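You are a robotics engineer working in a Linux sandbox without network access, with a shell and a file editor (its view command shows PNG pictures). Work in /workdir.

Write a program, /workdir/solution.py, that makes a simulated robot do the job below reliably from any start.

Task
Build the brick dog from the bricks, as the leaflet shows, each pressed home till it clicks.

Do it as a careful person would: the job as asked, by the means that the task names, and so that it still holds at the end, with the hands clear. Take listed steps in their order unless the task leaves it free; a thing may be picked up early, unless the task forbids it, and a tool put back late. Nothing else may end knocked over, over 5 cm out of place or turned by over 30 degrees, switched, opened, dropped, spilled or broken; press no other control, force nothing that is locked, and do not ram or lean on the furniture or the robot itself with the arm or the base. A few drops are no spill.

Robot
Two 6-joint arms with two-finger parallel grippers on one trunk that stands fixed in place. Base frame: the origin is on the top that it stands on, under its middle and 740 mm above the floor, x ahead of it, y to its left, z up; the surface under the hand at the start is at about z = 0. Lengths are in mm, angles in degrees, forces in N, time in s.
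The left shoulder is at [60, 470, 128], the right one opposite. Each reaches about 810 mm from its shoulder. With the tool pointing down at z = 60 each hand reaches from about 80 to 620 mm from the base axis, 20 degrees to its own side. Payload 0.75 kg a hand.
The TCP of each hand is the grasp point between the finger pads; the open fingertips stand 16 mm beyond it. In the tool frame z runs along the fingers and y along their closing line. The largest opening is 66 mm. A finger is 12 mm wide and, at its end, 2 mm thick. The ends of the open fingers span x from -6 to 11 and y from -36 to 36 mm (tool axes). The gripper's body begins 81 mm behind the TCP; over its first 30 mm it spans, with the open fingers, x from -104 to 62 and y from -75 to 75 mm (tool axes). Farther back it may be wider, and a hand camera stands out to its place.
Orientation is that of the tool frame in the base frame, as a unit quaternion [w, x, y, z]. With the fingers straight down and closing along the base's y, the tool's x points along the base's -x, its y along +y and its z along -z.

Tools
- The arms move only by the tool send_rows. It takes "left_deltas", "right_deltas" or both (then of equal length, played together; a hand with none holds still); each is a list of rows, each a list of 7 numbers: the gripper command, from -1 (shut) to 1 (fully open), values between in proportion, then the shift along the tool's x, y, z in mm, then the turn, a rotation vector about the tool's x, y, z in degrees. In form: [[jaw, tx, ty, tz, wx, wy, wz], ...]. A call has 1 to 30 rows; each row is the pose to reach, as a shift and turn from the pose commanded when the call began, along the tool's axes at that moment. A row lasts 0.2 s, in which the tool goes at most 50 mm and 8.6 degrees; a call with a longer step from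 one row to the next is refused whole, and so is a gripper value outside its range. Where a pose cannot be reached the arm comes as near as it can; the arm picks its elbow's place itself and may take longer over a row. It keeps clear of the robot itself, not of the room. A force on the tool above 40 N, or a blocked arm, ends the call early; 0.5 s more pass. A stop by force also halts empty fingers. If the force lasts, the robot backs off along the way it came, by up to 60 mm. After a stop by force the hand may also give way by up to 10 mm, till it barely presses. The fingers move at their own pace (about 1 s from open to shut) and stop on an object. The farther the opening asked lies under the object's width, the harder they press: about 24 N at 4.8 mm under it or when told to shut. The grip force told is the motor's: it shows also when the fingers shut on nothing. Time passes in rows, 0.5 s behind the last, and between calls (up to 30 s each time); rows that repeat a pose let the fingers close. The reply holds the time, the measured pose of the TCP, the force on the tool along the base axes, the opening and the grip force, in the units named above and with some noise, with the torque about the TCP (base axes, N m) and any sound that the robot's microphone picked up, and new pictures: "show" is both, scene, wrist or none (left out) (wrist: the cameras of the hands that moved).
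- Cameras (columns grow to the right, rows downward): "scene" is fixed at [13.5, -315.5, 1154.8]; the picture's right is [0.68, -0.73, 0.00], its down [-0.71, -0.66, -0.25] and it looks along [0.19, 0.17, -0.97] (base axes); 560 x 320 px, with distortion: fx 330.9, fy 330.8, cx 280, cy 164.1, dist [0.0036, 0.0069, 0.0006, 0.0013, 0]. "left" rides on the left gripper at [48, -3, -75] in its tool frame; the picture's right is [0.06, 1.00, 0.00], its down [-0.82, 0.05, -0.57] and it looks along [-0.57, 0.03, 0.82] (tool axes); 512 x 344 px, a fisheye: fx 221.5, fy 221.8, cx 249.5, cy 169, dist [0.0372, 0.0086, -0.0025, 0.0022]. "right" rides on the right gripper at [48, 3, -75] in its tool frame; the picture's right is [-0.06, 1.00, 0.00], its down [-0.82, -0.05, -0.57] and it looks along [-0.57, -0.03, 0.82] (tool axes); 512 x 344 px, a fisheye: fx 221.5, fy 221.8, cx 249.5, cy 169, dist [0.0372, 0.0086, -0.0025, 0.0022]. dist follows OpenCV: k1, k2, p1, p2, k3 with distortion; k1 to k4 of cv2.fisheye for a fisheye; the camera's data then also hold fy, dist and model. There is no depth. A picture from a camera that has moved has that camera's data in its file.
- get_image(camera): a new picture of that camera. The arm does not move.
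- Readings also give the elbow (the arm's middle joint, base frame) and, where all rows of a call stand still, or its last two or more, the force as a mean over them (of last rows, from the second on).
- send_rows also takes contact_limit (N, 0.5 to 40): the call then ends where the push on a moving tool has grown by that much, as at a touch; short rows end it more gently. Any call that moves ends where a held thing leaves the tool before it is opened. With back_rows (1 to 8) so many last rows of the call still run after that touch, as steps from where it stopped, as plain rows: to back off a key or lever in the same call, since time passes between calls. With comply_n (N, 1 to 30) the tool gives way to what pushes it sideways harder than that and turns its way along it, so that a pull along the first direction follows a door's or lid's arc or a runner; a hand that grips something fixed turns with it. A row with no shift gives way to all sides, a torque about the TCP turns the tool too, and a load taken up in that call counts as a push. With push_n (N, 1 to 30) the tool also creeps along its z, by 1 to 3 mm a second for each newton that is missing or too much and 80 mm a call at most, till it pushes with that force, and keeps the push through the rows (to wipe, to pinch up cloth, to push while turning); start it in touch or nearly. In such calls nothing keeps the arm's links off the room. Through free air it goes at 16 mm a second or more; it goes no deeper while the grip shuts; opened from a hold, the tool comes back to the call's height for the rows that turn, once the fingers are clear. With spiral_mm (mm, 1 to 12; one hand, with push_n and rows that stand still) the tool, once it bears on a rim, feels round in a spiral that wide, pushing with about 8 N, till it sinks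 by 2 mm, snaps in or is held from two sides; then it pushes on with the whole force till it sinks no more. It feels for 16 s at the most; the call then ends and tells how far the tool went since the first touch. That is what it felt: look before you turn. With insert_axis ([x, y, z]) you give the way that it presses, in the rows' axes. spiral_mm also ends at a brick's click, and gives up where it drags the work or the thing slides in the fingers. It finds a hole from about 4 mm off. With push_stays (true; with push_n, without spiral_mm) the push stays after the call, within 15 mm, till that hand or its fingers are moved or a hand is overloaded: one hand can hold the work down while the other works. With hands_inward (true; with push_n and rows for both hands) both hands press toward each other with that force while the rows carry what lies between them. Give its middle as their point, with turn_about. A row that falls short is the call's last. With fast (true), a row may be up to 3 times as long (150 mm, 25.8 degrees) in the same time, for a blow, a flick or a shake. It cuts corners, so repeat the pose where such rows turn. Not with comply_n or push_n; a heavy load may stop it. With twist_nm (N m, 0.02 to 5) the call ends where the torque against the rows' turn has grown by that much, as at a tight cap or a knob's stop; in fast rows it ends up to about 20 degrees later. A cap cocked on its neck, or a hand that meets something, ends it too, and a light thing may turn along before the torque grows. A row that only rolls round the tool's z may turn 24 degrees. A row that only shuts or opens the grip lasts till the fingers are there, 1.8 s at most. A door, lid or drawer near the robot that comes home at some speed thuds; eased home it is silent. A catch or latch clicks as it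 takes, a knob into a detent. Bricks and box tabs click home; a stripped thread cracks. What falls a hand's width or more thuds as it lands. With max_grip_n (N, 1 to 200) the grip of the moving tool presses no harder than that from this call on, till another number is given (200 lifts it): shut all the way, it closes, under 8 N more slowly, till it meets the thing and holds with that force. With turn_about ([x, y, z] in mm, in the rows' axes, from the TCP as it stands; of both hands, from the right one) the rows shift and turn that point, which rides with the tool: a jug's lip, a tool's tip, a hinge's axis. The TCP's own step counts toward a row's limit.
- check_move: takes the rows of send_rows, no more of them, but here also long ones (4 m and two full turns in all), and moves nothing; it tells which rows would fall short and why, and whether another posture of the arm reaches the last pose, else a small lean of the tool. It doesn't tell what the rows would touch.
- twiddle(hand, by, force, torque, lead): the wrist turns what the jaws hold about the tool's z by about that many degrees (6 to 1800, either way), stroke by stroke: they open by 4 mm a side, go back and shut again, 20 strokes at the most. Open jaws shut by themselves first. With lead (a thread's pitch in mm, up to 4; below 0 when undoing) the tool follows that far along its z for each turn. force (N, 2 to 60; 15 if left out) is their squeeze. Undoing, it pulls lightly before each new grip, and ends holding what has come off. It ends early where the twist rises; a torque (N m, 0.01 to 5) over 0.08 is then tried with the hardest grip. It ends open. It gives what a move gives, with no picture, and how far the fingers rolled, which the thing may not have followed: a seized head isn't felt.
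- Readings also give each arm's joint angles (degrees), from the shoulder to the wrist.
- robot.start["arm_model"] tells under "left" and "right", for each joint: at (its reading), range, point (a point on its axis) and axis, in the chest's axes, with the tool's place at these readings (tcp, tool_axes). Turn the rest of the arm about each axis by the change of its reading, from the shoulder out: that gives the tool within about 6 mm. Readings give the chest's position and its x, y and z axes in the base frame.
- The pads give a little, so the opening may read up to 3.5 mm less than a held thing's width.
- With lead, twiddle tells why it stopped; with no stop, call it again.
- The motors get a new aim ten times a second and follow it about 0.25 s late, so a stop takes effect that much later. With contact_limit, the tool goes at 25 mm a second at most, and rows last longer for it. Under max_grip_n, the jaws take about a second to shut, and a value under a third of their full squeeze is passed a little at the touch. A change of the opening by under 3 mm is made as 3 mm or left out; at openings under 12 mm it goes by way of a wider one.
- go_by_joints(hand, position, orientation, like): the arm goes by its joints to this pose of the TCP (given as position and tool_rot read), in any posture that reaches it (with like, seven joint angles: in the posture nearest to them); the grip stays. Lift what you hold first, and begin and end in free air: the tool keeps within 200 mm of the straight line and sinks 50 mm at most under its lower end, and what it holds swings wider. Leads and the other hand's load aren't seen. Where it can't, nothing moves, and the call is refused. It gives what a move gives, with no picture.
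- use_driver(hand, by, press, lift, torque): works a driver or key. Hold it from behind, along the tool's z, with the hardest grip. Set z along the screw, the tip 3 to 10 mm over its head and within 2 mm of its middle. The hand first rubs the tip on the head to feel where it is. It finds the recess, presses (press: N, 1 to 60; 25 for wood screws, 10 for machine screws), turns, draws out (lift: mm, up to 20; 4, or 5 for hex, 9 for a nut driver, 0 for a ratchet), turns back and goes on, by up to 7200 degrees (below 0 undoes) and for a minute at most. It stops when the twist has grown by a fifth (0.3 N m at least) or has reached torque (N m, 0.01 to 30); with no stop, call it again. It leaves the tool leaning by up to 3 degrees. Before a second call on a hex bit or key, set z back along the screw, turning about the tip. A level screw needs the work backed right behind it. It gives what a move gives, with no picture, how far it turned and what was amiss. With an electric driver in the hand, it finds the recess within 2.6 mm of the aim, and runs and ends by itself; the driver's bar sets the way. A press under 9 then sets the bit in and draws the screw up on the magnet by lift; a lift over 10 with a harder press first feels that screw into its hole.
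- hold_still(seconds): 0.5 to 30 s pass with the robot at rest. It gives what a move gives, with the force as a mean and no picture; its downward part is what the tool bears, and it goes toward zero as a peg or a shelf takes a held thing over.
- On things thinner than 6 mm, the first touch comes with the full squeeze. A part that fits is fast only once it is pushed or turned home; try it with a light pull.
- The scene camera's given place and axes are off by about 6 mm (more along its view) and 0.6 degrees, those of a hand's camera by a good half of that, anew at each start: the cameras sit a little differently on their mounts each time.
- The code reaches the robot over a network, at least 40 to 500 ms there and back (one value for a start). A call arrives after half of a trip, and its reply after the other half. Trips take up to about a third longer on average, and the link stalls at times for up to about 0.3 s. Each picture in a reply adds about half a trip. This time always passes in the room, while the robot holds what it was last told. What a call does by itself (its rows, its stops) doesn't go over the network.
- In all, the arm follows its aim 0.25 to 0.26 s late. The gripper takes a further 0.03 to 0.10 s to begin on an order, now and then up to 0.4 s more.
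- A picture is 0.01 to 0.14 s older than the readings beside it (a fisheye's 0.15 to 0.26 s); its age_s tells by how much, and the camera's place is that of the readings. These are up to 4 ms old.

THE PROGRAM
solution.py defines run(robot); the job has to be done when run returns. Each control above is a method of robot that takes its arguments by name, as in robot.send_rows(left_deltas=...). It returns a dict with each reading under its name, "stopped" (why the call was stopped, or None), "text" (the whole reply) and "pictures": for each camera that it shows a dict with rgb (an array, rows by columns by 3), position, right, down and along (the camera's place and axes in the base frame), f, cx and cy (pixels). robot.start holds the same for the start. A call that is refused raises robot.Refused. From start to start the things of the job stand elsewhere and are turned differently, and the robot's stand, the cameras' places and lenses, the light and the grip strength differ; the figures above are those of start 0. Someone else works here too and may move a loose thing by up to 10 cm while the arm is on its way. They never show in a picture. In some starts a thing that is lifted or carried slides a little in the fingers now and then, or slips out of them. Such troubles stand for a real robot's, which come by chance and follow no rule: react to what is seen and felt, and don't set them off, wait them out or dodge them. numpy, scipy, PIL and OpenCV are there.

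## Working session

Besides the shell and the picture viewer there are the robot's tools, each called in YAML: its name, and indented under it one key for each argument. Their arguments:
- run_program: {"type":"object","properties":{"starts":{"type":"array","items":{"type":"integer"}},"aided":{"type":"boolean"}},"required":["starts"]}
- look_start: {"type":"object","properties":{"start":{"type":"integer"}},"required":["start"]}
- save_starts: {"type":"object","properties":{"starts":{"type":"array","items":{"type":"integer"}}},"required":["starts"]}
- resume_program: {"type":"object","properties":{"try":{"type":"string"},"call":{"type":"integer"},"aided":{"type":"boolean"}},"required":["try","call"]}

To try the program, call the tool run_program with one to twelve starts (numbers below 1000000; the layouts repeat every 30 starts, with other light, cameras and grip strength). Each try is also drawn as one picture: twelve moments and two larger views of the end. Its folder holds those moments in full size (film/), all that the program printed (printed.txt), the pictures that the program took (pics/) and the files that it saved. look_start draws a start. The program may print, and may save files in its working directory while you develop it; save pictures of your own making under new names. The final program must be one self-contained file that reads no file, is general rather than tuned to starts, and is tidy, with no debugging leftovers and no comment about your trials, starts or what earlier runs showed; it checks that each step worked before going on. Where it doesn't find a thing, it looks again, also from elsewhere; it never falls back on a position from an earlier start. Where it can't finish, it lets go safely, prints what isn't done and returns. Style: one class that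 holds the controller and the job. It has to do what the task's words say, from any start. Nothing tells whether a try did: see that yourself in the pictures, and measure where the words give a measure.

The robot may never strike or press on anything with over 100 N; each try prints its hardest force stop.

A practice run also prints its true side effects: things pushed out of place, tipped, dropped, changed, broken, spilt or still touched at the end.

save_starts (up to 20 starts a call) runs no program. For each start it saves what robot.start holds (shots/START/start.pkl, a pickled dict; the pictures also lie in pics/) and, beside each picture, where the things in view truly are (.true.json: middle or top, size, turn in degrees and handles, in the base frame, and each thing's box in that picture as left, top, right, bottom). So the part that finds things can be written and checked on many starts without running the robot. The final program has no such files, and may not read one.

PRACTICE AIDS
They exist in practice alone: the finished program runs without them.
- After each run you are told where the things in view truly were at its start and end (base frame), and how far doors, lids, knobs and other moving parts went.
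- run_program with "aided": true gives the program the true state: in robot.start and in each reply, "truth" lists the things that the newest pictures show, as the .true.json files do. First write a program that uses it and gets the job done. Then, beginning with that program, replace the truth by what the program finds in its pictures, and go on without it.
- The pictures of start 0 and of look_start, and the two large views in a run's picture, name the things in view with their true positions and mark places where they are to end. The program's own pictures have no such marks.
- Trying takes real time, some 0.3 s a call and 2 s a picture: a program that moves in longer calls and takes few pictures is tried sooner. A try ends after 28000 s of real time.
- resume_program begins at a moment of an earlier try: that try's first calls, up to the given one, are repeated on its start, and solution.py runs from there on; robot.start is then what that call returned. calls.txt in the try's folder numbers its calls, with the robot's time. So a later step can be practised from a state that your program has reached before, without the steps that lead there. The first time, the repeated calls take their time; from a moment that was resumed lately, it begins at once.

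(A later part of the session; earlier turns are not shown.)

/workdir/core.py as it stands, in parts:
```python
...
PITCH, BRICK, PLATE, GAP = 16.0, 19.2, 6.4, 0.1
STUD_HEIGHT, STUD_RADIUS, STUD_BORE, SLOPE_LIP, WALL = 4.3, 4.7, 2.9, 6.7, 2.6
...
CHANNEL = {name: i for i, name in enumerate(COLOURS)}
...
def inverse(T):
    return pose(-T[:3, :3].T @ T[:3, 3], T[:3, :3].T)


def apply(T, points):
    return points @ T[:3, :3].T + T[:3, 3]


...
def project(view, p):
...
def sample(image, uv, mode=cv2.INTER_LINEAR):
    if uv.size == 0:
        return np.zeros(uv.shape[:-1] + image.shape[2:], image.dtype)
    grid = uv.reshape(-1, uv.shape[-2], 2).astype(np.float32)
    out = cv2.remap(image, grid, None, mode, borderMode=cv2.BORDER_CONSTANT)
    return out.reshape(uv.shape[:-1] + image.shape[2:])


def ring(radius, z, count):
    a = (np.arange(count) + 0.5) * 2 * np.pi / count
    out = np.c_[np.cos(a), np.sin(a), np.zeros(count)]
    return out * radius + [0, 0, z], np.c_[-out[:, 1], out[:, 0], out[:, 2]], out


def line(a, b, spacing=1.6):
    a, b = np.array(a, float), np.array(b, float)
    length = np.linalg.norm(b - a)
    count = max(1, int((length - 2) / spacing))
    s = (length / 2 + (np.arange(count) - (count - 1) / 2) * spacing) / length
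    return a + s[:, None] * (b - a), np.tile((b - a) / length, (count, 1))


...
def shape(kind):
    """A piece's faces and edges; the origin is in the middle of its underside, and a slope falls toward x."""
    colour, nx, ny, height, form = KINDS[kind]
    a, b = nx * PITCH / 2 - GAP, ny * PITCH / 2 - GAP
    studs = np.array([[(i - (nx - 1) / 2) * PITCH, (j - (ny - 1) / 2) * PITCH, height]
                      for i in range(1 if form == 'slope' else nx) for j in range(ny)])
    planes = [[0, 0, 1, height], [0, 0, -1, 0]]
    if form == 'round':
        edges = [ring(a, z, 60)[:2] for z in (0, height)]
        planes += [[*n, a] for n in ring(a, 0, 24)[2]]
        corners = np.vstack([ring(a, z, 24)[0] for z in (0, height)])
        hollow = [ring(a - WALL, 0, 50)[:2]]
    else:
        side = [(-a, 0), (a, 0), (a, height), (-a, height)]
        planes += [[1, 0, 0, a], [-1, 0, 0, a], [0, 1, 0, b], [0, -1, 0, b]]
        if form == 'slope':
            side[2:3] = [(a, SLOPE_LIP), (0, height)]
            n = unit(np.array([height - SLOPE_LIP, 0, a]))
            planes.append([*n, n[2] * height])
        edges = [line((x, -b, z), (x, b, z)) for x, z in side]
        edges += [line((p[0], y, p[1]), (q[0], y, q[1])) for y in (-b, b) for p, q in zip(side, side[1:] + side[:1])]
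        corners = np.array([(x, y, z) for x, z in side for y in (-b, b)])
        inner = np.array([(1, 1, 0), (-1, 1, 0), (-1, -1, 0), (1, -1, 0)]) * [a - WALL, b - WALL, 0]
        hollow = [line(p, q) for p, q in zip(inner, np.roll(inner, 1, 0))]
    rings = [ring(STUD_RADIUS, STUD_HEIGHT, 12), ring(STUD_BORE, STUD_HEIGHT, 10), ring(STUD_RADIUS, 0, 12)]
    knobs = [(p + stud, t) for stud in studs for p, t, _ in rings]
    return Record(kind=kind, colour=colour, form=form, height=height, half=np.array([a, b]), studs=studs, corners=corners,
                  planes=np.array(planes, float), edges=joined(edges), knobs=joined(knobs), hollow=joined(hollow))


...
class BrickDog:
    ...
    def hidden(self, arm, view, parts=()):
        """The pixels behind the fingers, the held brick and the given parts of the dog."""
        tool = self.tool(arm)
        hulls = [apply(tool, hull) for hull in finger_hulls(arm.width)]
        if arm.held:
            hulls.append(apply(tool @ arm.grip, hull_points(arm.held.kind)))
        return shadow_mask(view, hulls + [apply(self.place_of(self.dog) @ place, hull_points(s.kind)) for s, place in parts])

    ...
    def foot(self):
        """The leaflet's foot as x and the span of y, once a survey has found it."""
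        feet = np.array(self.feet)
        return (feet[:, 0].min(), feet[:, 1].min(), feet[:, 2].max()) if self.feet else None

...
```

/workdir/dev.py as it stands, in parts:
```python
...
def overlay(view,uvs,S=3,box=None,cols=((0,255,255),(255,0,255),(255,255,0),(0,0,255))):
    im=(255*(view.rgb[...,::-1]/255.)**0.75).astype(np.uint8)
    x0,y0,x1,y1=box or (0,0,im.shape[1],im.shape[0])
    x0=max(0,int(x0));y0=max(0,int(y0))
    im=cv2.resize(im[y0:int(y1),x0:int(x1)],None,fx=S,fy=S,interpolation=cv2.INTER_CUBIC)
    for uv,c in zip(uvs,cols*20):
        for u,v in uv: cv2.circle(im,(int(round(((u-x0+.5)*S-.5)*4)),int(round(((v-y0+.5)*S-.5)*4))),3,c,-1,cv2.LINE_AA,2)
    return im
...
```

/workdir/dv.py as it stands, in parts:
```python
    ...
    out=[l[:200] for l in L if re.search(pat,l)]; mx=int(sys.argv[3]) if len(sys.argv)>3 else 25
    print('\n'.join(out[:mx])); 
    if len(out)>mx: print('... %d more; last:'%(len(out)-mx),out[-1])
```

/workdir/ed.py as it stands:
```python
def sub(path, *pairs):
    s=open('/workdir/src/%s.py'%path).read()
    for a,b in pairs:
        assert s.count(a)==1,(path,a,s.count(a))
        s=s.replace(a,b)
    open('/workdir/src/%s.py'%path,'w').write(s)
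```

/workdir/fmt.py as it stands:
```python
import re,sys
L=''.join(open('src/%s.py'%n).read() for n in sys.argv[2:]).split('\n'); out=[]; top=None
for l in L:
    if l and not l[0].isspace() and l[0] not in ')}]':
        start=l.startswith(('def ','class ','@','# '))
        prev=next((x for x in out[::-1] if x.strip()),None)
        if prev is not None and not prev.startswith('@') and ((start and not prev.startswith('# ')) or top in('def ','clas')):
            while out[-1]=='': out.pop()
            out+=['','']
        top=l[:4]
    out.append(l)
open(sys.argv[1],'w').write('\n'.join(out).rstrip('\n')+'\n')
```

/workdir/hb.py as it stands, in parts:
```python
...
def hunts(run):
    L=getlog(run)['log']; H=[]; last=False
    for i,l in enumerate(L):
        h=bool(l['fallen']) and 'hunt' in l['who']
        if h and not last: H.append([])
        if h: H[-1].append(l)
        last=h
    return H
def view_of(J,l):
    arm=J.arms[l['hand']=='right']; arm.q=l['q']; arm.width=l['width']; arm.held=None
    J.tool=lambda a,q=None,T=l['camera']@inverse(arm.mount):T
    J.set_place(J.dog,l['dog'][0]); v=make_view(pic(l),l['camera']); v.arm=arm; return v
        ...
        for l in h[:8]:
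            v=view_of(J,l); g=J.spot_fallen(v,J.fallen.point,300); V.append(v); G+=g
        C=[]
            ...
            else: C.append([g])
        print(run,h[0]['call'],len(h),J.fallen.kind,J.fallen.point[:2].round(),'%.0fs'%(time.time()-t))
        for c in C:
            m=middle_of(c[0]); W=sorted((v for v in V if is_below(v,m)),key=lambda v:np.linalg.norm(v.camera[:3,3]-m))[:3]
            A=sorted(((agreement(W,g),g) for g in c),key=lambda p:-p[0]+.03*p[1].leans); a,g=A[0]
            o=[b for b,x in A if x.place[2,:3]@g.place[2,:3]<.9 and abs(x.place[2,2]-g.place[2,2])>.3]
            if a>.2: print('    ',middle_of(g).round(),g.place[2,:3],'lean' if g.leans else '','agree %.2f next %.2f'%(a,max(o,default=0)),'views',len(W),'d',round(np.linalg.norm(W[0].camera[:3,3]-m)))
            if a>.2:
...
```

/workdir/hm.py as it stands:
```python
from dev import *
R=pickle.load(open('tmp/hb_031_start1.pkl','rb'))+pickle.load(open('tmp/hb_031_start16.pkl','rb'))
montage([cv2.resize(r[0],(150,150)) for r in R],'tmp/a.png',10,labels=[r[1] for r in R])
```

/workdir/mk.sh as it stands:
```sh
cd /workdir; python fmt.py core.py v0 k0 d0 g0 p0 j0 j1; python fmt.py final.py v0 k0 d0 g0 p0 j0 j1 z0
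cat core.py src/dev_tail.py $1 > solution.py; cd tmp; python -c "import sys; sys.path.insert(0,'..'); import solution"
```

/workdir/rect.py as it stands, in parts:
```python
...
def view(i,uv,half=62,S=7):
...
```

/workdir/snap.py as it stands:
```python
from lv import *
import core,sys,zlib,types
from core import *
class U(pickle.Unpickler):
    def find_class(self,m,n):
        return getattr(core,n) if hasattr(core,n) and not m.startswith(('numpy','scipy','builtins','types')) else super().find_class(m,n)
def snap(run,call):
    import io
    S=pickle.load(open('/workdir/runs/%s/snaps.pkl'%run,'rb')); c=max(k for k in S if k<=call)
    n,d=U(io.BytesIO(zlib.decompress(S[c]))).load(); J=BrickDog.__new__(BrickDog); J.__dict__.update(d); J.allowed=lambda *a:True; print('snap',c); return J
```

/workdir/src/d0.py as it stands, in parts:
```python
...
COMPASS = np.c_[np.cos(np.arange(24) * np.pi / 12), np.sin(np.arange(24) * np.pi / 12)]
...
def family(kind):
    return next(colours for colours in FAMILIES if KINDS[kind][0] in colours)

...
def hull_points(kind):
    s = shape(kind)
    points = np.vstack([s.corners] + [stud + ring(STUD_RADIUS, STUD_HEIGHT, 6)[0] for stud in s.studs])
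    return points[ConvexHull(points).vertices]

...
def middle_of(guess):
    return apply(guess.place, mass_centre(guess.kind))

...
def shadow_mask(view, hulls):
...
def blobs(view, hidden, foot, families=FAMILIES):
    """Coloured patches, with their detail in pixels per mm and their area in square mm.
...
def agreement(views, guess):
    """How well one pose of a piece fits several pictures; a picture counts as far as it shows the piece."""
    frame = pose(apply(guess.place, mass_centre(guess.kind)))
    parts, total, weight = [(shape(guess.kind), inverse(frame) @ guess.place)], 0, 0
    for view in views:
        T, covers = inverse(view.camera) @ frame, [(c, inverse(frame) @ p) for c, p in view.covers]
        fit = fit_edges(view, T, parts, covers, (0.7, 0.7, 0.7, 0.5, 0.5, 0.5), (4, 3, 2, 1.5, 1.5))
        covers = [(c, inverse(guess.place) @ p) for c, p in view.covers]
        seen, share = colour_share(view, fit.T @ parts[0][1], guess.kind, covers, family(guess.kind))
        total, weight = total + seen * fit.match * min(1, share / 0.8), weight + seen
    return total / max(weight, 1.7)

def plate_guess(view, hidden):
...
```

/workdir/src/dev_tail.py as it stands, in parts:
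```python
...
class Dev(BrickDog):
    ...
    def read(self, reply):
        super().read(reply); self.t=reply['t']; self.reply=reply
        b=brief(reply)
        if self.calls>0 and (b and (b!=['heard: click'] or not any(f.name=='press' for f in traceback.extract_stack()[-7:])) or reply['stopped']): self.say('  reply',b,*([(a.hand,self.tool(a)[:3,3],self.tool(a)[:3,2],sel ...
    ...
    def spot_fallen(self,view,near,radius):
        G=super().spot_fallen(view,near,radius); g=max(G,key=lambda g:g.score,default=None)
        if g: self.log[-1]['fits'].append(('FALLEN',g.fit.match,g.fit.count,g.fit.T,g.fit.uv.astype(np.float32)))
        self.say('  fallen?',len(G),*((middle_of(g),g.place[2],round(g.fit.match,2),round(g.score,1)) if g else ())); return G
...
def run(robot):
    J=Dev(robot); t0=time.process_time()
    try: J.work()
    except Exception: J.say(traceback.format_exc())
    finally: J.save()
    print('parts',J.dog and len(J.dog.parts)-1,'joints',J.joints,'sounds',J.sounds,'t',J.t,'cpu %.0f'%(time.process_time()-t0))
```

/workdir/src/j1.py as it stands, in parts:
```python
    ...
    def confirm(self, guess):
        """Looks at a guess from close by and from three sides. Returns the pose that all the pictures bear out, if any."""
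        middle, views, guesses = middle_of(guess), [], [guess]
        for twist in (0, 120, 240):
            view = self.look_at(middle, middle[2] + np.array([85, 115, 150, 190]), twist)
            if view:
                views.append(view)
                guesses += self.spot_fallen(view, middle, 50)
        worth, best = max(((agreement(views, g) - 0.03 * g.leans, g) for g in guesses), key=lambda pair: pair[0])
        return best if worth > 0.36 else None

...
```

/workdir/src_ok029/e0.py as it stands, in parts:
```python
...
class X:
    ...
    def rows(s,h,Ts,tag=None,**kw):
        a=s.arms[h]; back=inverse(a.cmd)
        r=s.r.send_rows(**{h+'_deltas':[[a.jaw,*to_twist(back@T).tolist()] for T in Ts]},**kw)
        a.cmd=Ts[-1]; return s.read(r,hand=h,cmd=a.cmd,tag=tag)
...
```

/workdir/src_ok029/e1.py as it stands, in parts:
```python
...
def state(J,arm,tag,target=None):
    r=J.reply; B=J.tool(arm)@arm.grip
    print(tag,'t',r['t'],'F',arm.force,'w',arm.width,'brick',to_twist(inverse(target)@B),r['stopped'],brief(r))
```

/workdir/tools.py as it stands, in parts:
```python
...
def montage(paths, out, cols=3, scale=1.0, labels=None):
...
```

View /workdir/tmp/a.png

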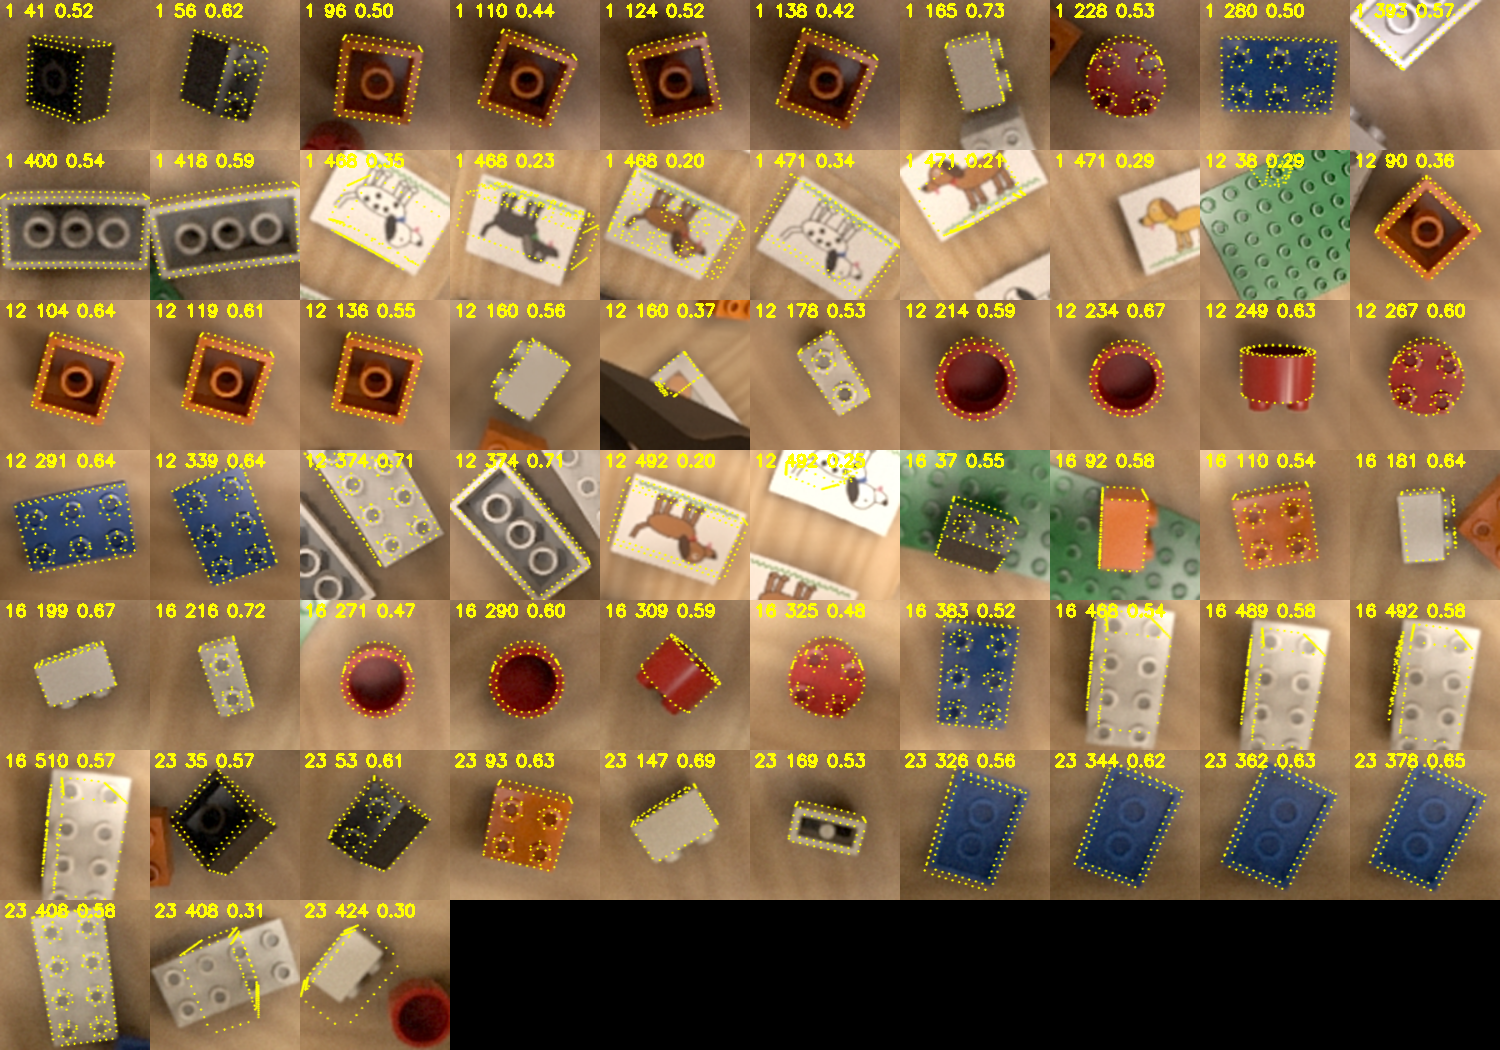

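```bash
cd /workdir && python - <<'E'
from ed import sub
sub('v0',('''        hollow = [line(p, q) for p, q in zip(inner, np.roll(inner, 1, 0))]
''','''        hollow = [line(p, q) for p, q in zip(inner, np.roll(inner, 1, 0))]
        tubes = [ring(radius, 0, 14) for radius in (STUD_RADIUS, PITCH / np.sqrt(2) - STUD_RADIUS)]
        hollow += [(p + [(i - nx / 2) * PITCH, 0, 0], t) for i in range(1, nx) for p, t, _ in tubes]
'''))
sub('d0',('''    parts, total, weight = [(shape(guess.kind), inverse(frame) @ guess.place)], 0, 0''','''    parts, rows = [(shape(guess.kind), inverse(frame) @ guess.place)], []'''),
('''        total, weight = total + seen * fit.match * min(1, share / 0.8), weight + seen
    return total / max(weight, 1.7)
''','''        rows.append((seen, fit.match * min(1, share / 0.6), fit.count))
    seen, match, count = np.reshape(rows, (-1, 3)).T
    guess.match = seen @ match / max(seen.sum(), 1.7)
    return (guess.match - 0.18 - 0.03 * guess.leans) * count.sum() ** 0.45
'''))
sub('j1',('''        worth, best = max(((agreement(views, g) - 0.03 * g.leans, g) for g in guesses), key=lambda pair: pair[0])
        return best if worth > 0.36 else None''','''        best = max(guesses, key=lambda other: agreement(views, other))
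        return best if best.match > 0.39 else None'''))
s=open('hb.py').read()
s=s.replace("key=lambda p:-p[0]+.03*p[1].leans); a,g=A[0]","key=lambda p:-p[0]); sc,g=A[0]; a=g.match").replace("'agree %.2f next %.2f'%(a,max(o,default=0))","'m %.2f sc %.1f next %.1f'%(a,sc,max(o,default=0))").replace("if x.place[2,:3]@g.place[2,:3]<.9 and abs(x.place[2,2]-g.place[2,2])>.3","if x.place[:3,2]@g.place[:3,2]<.8").replace("h[:8]","h[:40]").replace("J.fallen.point,300","J.fallen.point,420").replace("a>.2","a>.3")
s=s.replace("print(run,h[0]['call'],len(h),J.fallen.kind,J.fallen.point[:2].round(),'%.0fs'%(time.time()-t))","print('\\n',run[9:],h[0]['call'],J.fallen.kind,end=' ')").replace(",'views',len(W),'d',round(np.linalg.norm(W[0].camera[:3,3]-m)))",",end=';')").replace("g.place[2,:3],","g.place[2,:3].round(1)+0,")
open('hb.py','w').write(s)
E
sh mk.sh;export OMP_NUM_THREADS=1 OPENBLAS_NUM_THREADS=1; (python hb.py 031_start1 031_start12 > tmp/h1.txt 2>&1 & python hb.py 031_start16 031_start23 > tmp/h2.txt 2>&1; wait); cat tmp/h1.txt tmp/h2.txt | sed 's/  */ /g; s/\. / /g; s/\.\]/]/g'; python hm.py
```

```text
 1 41 black slope [112 12 7] [-0.7 0 -0.7] m 0.50 sc 5.0 next 2.2;
 1 56 black slope [133 81 10] [0 0 1] m 0.62 sc 6.4 next 2.6;
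 1 96 orange 2x2 [ 279 -223 11] [ 0 0 -1] m 0.62 sc 6.5 next 4.9;
 1 110 orange 2x2 [ 218 -239 11] [ 0 0 -1] m 0.55 sc 5.6 next 3.6;
 1 124 orange 2x2 [ 217 -281 10] [ 0 0 -1] m 0.65 sc 6.7 next 4.4;
 1 138 orange 2x2 [ 219 -238 10] [ 0 0 -1] m 0.52 sc 5.2 next 3.2;
 1 165 white 1x2 [147 -4 9] [-1 0 0] m 0.62 sc 6.8 next 5.9;
 1 228 red round [ 245 -332 10] [0 0 1] m 0.53 sc 5.0 next 0.0;
 1 280 blue plate [145 197 5] [0 0 1] m 0.50 sc 5.7 next 3.9;
 1 393 white 2x4 [185 28 12] [ 0 0 -1] m 0.57 sc 8.2 next 4.2;
 1 400 white 2x4 [185 26 10] [ 0 0 -1] m 0.54 sc 6.8 next 5.2;
 1 418 white 2x4 [231 38 13] [ 0 0 -1] m 0.57 sc 9.3 next 8.9;
 1 468 white 2x4 [275 589 32] [-1 0 0] m 0.37 sc 3.8 next 2.3;
 1 471 white 2x4 [328 591 31] [-1 0 0] m 0.44 sc 6.2 next 1.6;
 12 38 black slope 
 12 90 orange 2x2 [ 310 -184 9] [ 0 0 -1] m 0.45 sc 3.5 next 1.3;
 12 104 orange 2x2 [ 369 -109 10] [ 0 0 -1] m 0.71 sc 7.8 next 5.1;
 12 119 orange 2x2 [ 368 -108 10] [ 0 0 -1] m 0.71 sc 7.9 next 5.1;
 12 136 orange 2x2 [ 379 -101 10] [ 0 0 -1] m 0.67 sc 7.3 next 5.0;
 12 160 white 1x2 [350 113 8] [-1 0 0] m 0.56 sc 5.0 next 4.3; [480 156 19] [ 0.7 0.7 -0.1] lean m 0.44 sc 2.5 next 1.5;
 12 178 white 1x2 [305 -20 11] [0 0 1] m 0.53 sc 4.8 next 4.4;
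 12 214 red round [292 -39 10] [ 0 0 -1] m 0.59 sc 5.0 next 0.0;
 12 234 red round [311 -9 10] [ 0 0 -1] m 0.67 sc 6.4 next 0.0;
 12 249 red round [297 -29 13] [-1 0 0] m 0.63 sc 6.0 next 0.0;
 12 267 red round [308 -18 11] [0 0 1] m 0.60 sc 6.3 next 4.1;
 12 291 blue plate [ 409 -400 3] [0 0 1] m 0.64 sc 8.3 next 4.7;
 12 339 blue plate [ 367 -381 5] [0 0 1] m 0.64 sc 8.4 next 5.5;
 12 374 white 2x4 [ 428 -477 13] [0 0 1] m 0.71 sc 12.4 next 7.3; [ 383 -484 11] [ 0 0 -1] m 0.73 sc 12.9 next 8.4; [ 383 -483 11] [ 0 0 -1] m 0.73 sc 12.9 next 6.3; [ 96 -250 37] [-0.9 0.2 0.2] lean m 0.31 sc 2.3 next 1.1;
 12 492 white 2x4 
 16 37 black slope [268 -83 21] [0 0 1] m 0.55 sc 5.3 next 4.4;
 16 92 orange 2x2 [ 201 -110 29] [-1 0 -0.1] lean m 0.59 sc 6.0 next 2.9;
 16 110 orange 2x2 [ 96 -180 13] [0 0 1] m 0.54 sc 5.6 next 3.9;
 16 181 white 1x2 [119 131 8] [-1 0 0] m 0.64 sc 5.6 next 3.3;
 16 199 white 1x2 [130 22 9] [-1 0 0] m 0.67 sc 6.1 next 4.2;
 16 216 white 1x2 [139 24 12] [0 0 1] m 0.72 sc 7.0 next 5.9;
 16 271 red round [142 -21 8] [ 0 0 -1] m 0.47 sc 3.8 next 2.5;
 16 290 red round [118 2 9] [ 0 0 -1] m 0.60 sc 5.6 next 0.0;
 16 309 red round [141 25 14] [-0.5 0.9 0 ] m 0.59 sc 5.4 next 0.0;
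 16 325 red round [ 90 -173 11] [0 0 1] m 0.48 sc 5.5 next 4.5;
 16 383 blue plate [ 140 -238 4] [0 0 1] m 0.52 sc 6.1 next 4.0;
 16 468 white 2x4 [ 385 -256 33] [-1 0 0.1] m 0.54 sc 6.9 next 6.6;
 16 489 white 2x4 [ 387 -257 33] [-1 0 0] m 0.58 sc 7.7 next 5.2;
 16 492 white 2x4 [ 387 -257 34] [-1 0 0] m 0.57 sc 7.6 next 5.7;
 16 510 white 2x4 [ 385 -262 33] [-1 0 0.1] m 0.57 sc 7.5 next 5.5;
 23 35 black slope [95 27 8] [-0.7 0 -0.7] m 0.56 sc 5.8 next 3.8;
 23 53 black slope [ 85 118 12] [0 0 1] m 0.61 sc 6.5 next 4.2;
 23 93 orange 2x2 [104 25 11] [0 0 1] m 0.63 sc 6.9 next 0.0;
 23 147 white 1x2 [176 -93 8] [-1 0 0] m 0.69 sc 6.6 next 5.5;
 23 169 white 1x2 [ 147 -105 12] [ 0 0 -1] m 0.53 sc 4.3 next 4.0;
 23 278 red round [ 192 -122 9] [ 0 0 -1] m 0.58 sc 6.3 next -0.1;
 23 326 blue plate [ 473 -476 5] [ 0 0 -1] m 0.54 sc 6.3 next 3.8;
 23 344 blue plate [ 455 -496 2] [ 0 0 -1] m 0.58 sc 6.9 next 4.5;
 23 362 blue plate [ 459 -495 3] [ 0 0 -1] m 0.61 sc 7.3 next 4.7;
 23 378 blue plate [ 441 -485 3] [ 0 0 -1] m 0.61 sc 7.5 next 4.8;
 23 408 white 2x4 [207 -91 35] [-0.9 0.2 0.3] lean m 0.31 sc 1.3 next 0.7; [ 428 -427 12] [0 0 1] m 0.58 sc 9.6 next 5.1;
 23 424 white 2x4 [212 -86 32] [1 0.2 0 ] lean m 0.33 sc 2.8 next 0.9; [ 431 -430 17] [0 1 0] m 0.40 sc 4.4 next 1.5;
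```

View /workdir/tmp/a.png

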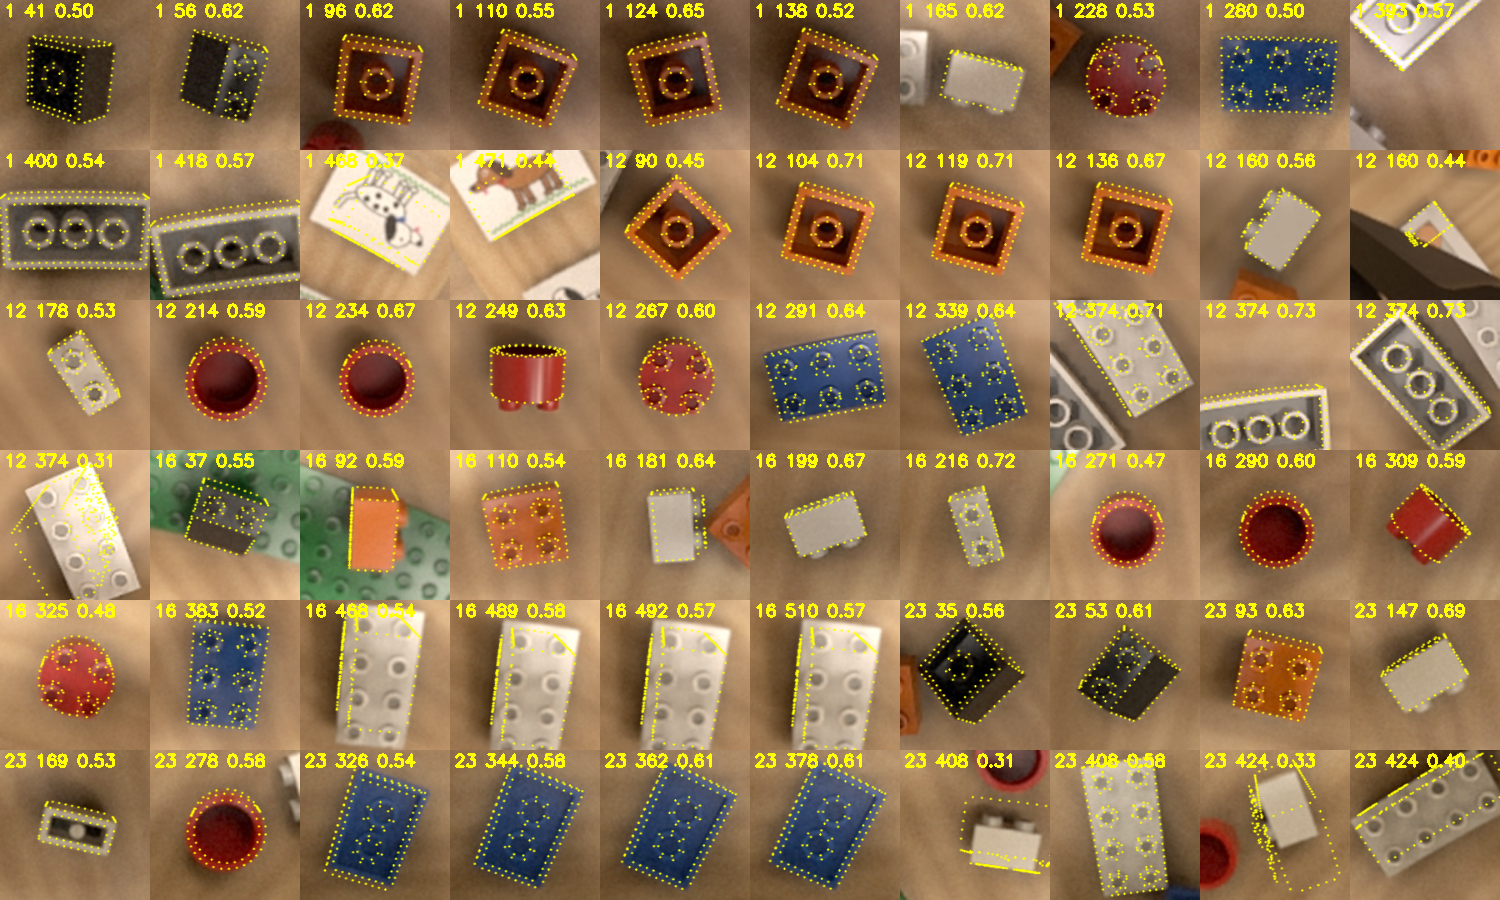

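```bash
cd /workdir && python - <<'E'
from ed import sub
sub('v0',("match=float(merit.mean()), count=len(merit), uv=uv)","match=float(merit.mean()), count=len(merit), uv=uv, merit=merit)"),
("return Record(T=T, match=0.0, count=0, uv=np.zeros((0, 2)))","return Record(T=T, match=0.0, count=0, uv=np.zeros((0, 2)), merit=np.zeros(0))"))
sub('d0',('''        rows.append((seen, fit.match * min(1, share / 0.6), fit.count))
''','''        uv = project(view, apply(fit.T @ parts[0][1], hull_points(guess.kind)))
        around = uv[(uv @ COMPASS.T).argmax(0)] + 5 * COMPASS
        spill = sample(view.colour[CHANNEL[shape(guess.kind).colour]] * (view.covered == 0), around).mean()
        merit = fit.merit[np.unique(np.round(fit.uv / 2), axis=0, return_index=True)[1]]
        rows.append((seen, merit.sum() / max(len(merit), 1) * min(1, share / 0.6) * min(1, 1.15 - spill), len(merit)))
'''))
sub('j1',('''        hidden = cv2.dilate(self.hidden(view.arm, view, self.dog.parts[1:]) | shadow_mask(view, hulls), np.ones((5, 5), np.uint8))''',
'''        view.covered = cv2.dilate(self.hidden(view.arm, view, self.dog.parts[1:]) | shadow_mask(view, hulls), np.ones((5, 5)))'''),
("for blob in blobs(view, hidden, self.foot(), [family(kind)]):","for blob in blobs(view, view.covered, self.foot(), [family(kind)]):"))
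E
sh mk.sh;export OMP_NUM_THREADS=1 OPENBLAS_NUM_THREADS=1; (python hb.py 031_start1 031_start12 > tmp/h1.txt 2>&1 & python hb.py 031_start16 031_start23 > tmp/h2.txt 2>&1; wait); cat tmp/h1.txt tmp/h2.txt | sed 's/  */ /g; s/\. / /g; s/\.\]/]/g' | grep -E "white|black|m 0.[34]"
cat > tmp/t.py <<'E'
from hb import *
h=[h for h in hunts('031_start16') if h[0]['call']==468][0]; J=snap('031_start16',467)
print([(t.kind,J.state[t.slots].round()) for t in J.fallen.others if 'white' in t.kind])
for l in h:
    v=view_of(J,l)
    for g in J.spot_fallen(v,J.fallen.point,120): print(middle_of(g).round(),g.place[2,:3],round(g.fit.match,2),g.fit.count,round(g.misfit,1),round(g.score,1))
    print()
h=hunts('031_start12')[0]
montage([overlay(Record(rgb=pic(l)['rgb']),[],1) for l in h[:3]+[hh for hh in hunts('031_start16') if hh[0]['call']==468][0]],'tmp/a.png',3)
E
PYTHONPATH=. python tmp/t.py
```

```text
 1 41 black slope [112 12 7] [-0.7 0 -0.7] m 0.53 sc 4.6 next 2.0;
 1 56 black slope [133 81 10] [0 0 1] m 0.61 sc 5.6 next 2.1;
 1 165 white 1x2 [147 -4 9] [-1 0 0] m 0.65 sc 5.8 next 5.0;
 1 393 white 2x4 [185 28 12] [ 0 0 -1] m 0.59 sc 7.9 next 3.7;
 1 400 white 2x4 [185 26 10] [ 0 0 -1] m 0.52 sc 6.2 next 4.7;
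 1 418 white 2x4 [231 38 13] [ 0 0 -1] m 0.55 sc 8.2 next 5.9;
 1 468 white 2x4 
 1 471 white 2x4 [328 591 31] [-1 0 0] m 0.31 sc 2.0 next 0.7;
 12 38 black slope 
 12 90 orange 2x2 [ 310 -184 9] [ 0 0 -1] m 0.44 sc 3.1 next 0.8;
 12 160 white 1x2 [349 113 8] [-1 0 0] m 0.63 sc 4.5 next 4.2; [480 156 19] [ 0.7 0.7 -0.1] lean m 0.39 sc 1.3 next 0.6;
 12 178 white 1x2 [305 -20 11] [0 0 1] m 0.57 sc 4.5 next 3.5;
 12 374 white 2x4 [ 428 -477 13] [0 0 1] m 0.72 sc 11.7 next 6.0; [ 383 -482 11] [ 0 0 -1] m 0.75 sc 12.4 next 5.3; [ 384 -483 11] [ 0 0 -1] m 0.74 sc 12.4 next 5.5;
 12 492 white 2x4 
 16 37 black slope [268 -83 21] [0 0 1] m 0.56 sc 4.7 next 2.1;
 16 181 white 1x2 [119 131 8] [-1 0 0] m 0.69 sc 4.7 next 2.6;
 16 199 white 1x2 [130 22 8] [-1 0 0] m 0.73 sc 5.3 next 3.7;
 16 216 white 1x2 [139 24 13] [0 0 1] m 0.68 sc 5.7 next 4.5;
 16 271 red round [142 -21 8] [ 0 0 -1] m 0.45 sc 3.0 next 1.7;
 16 325 red round [ 90 -174 11] [0 0 1] m 0.47 sc 4.6 next 3.4;
 16 468 white 2x4 [ 394 -248 15] [0 0 1] m 0.49 sc 5.6 next 3.2;
 16 489 white 2x4 [ 396 -250 14] [0 0 1] m 0.46 sc 5.0 next 2.9;
 16 492 white 2x4 [ 396 -250 14] [0 0 1] m 0.48 sc 5.4 next 3.2;
 16 510 white 2x4 [ 394 -254 12] [0 0 1] m 0.45 sc 4.9 next 3.0;
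 23 35 black slope [95 27 8] [-0.7 0 -0.7] m 0.60 sc 5.1 next 2.5;
 23 53 black slope [ 85 118 12] [0 0 1] m 0.62 sc 6.0 next 1.9;
 23 147 white 1x2 [176 -93 9] [-1 0 0] m 0.74 sc 5.3 next 4.9;
 23 169 white 1x2 [ 147 -105 12] [ 0 0 -1] m 0.58 sc 4.5 next 4.0;
 23 408 white 2x4 [ 428 -427 12] [0 0 1] m 0.58 sc 9.0 next 4.4;
 23 424 white 2x4 [ 431 -430 17] [0 1 0] m 0.33 sc 2.3 next 1.4;Traceback (most recent call last):
  File "/workdir/tmp/t.py", line 1, in <module>
    from hb import *
  File "/workdir/hb.py", line 1, in <module>
    from snap import *
  File "/workdir/snap.py", line 1, in <module>
    from lv import *
  File "/workdir/lv.py", line 1, in <module>
    from dev import *
  File "/workdir/dev.py", line 2, in <module>
    from tools import montage, load
  File "/workdir/tools.py", line 1, in <module>
    import cv2, numpy as np
ModuleNotFoundError: No module named 'cv2'
```

View /workdir/tmp/a.png

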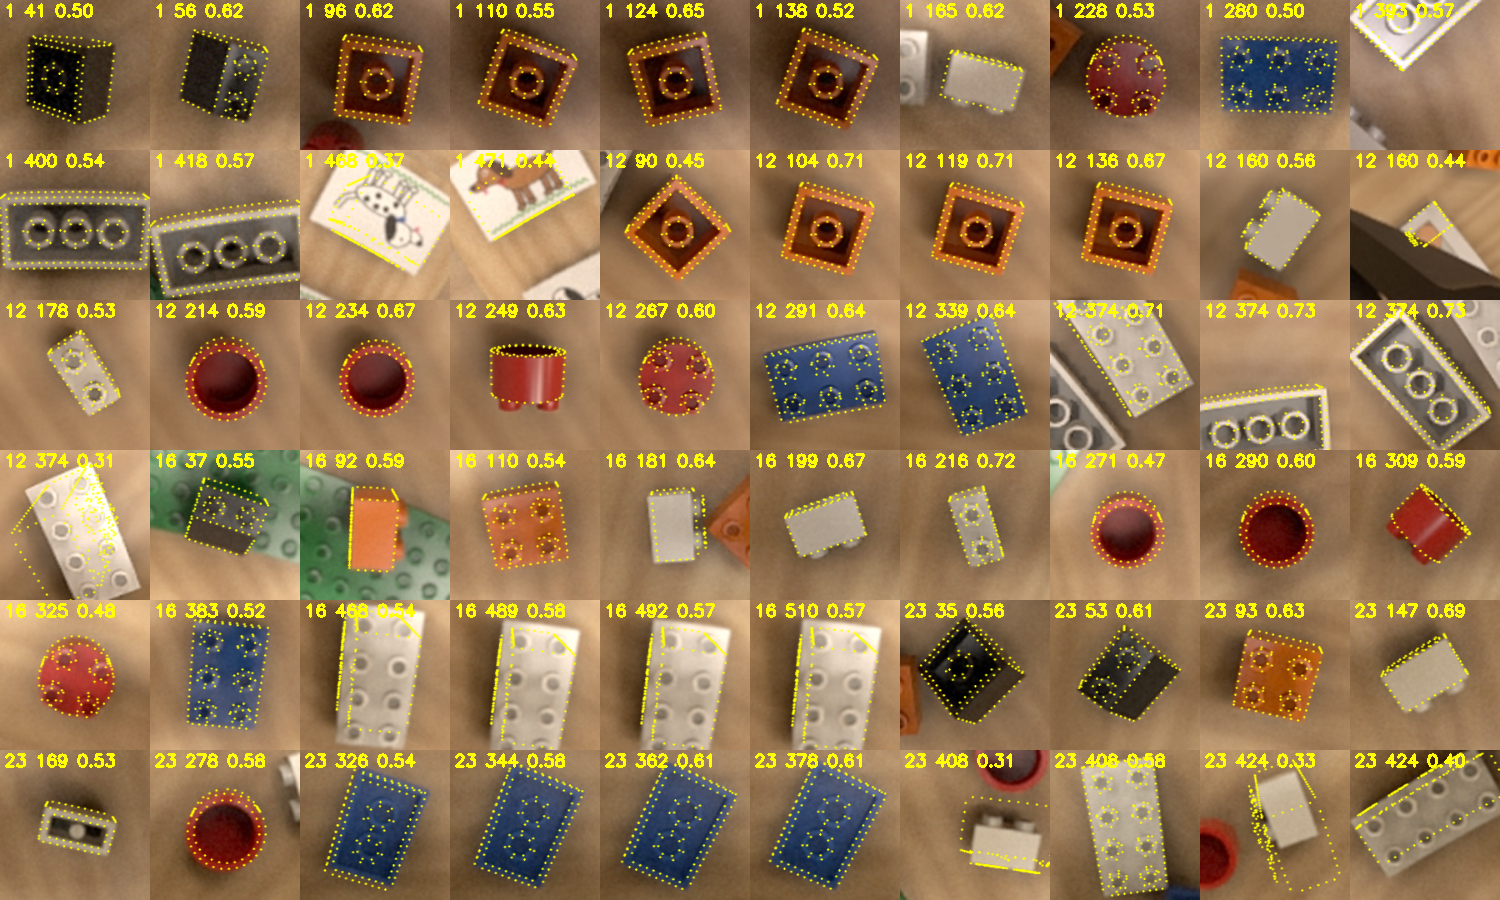

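```bash
cd /workdir && cat > t.py <<'E'
from hb import *
h=hunts('031_start12')[0]
montage([overlay(Record(rgb=pic(l)['rgb']),[],1) for l in h[:3]],'tmp/a.png',3)
J=snap('031_start12',37); print([(t.kind,J.state[t.slots].round()) for t in J.fallen.others if 'black' in t.kind], J.fallen.point)
E
python t.py && echo ok
```

```text
snap 37
[('black 2x3', array([391., 211., -74.])), ('black round', array([ 116., -316.,    1.])), ('black slope', array([251., 338., -34.]))] [ 392.   -358.62    0.  ]
ok
```

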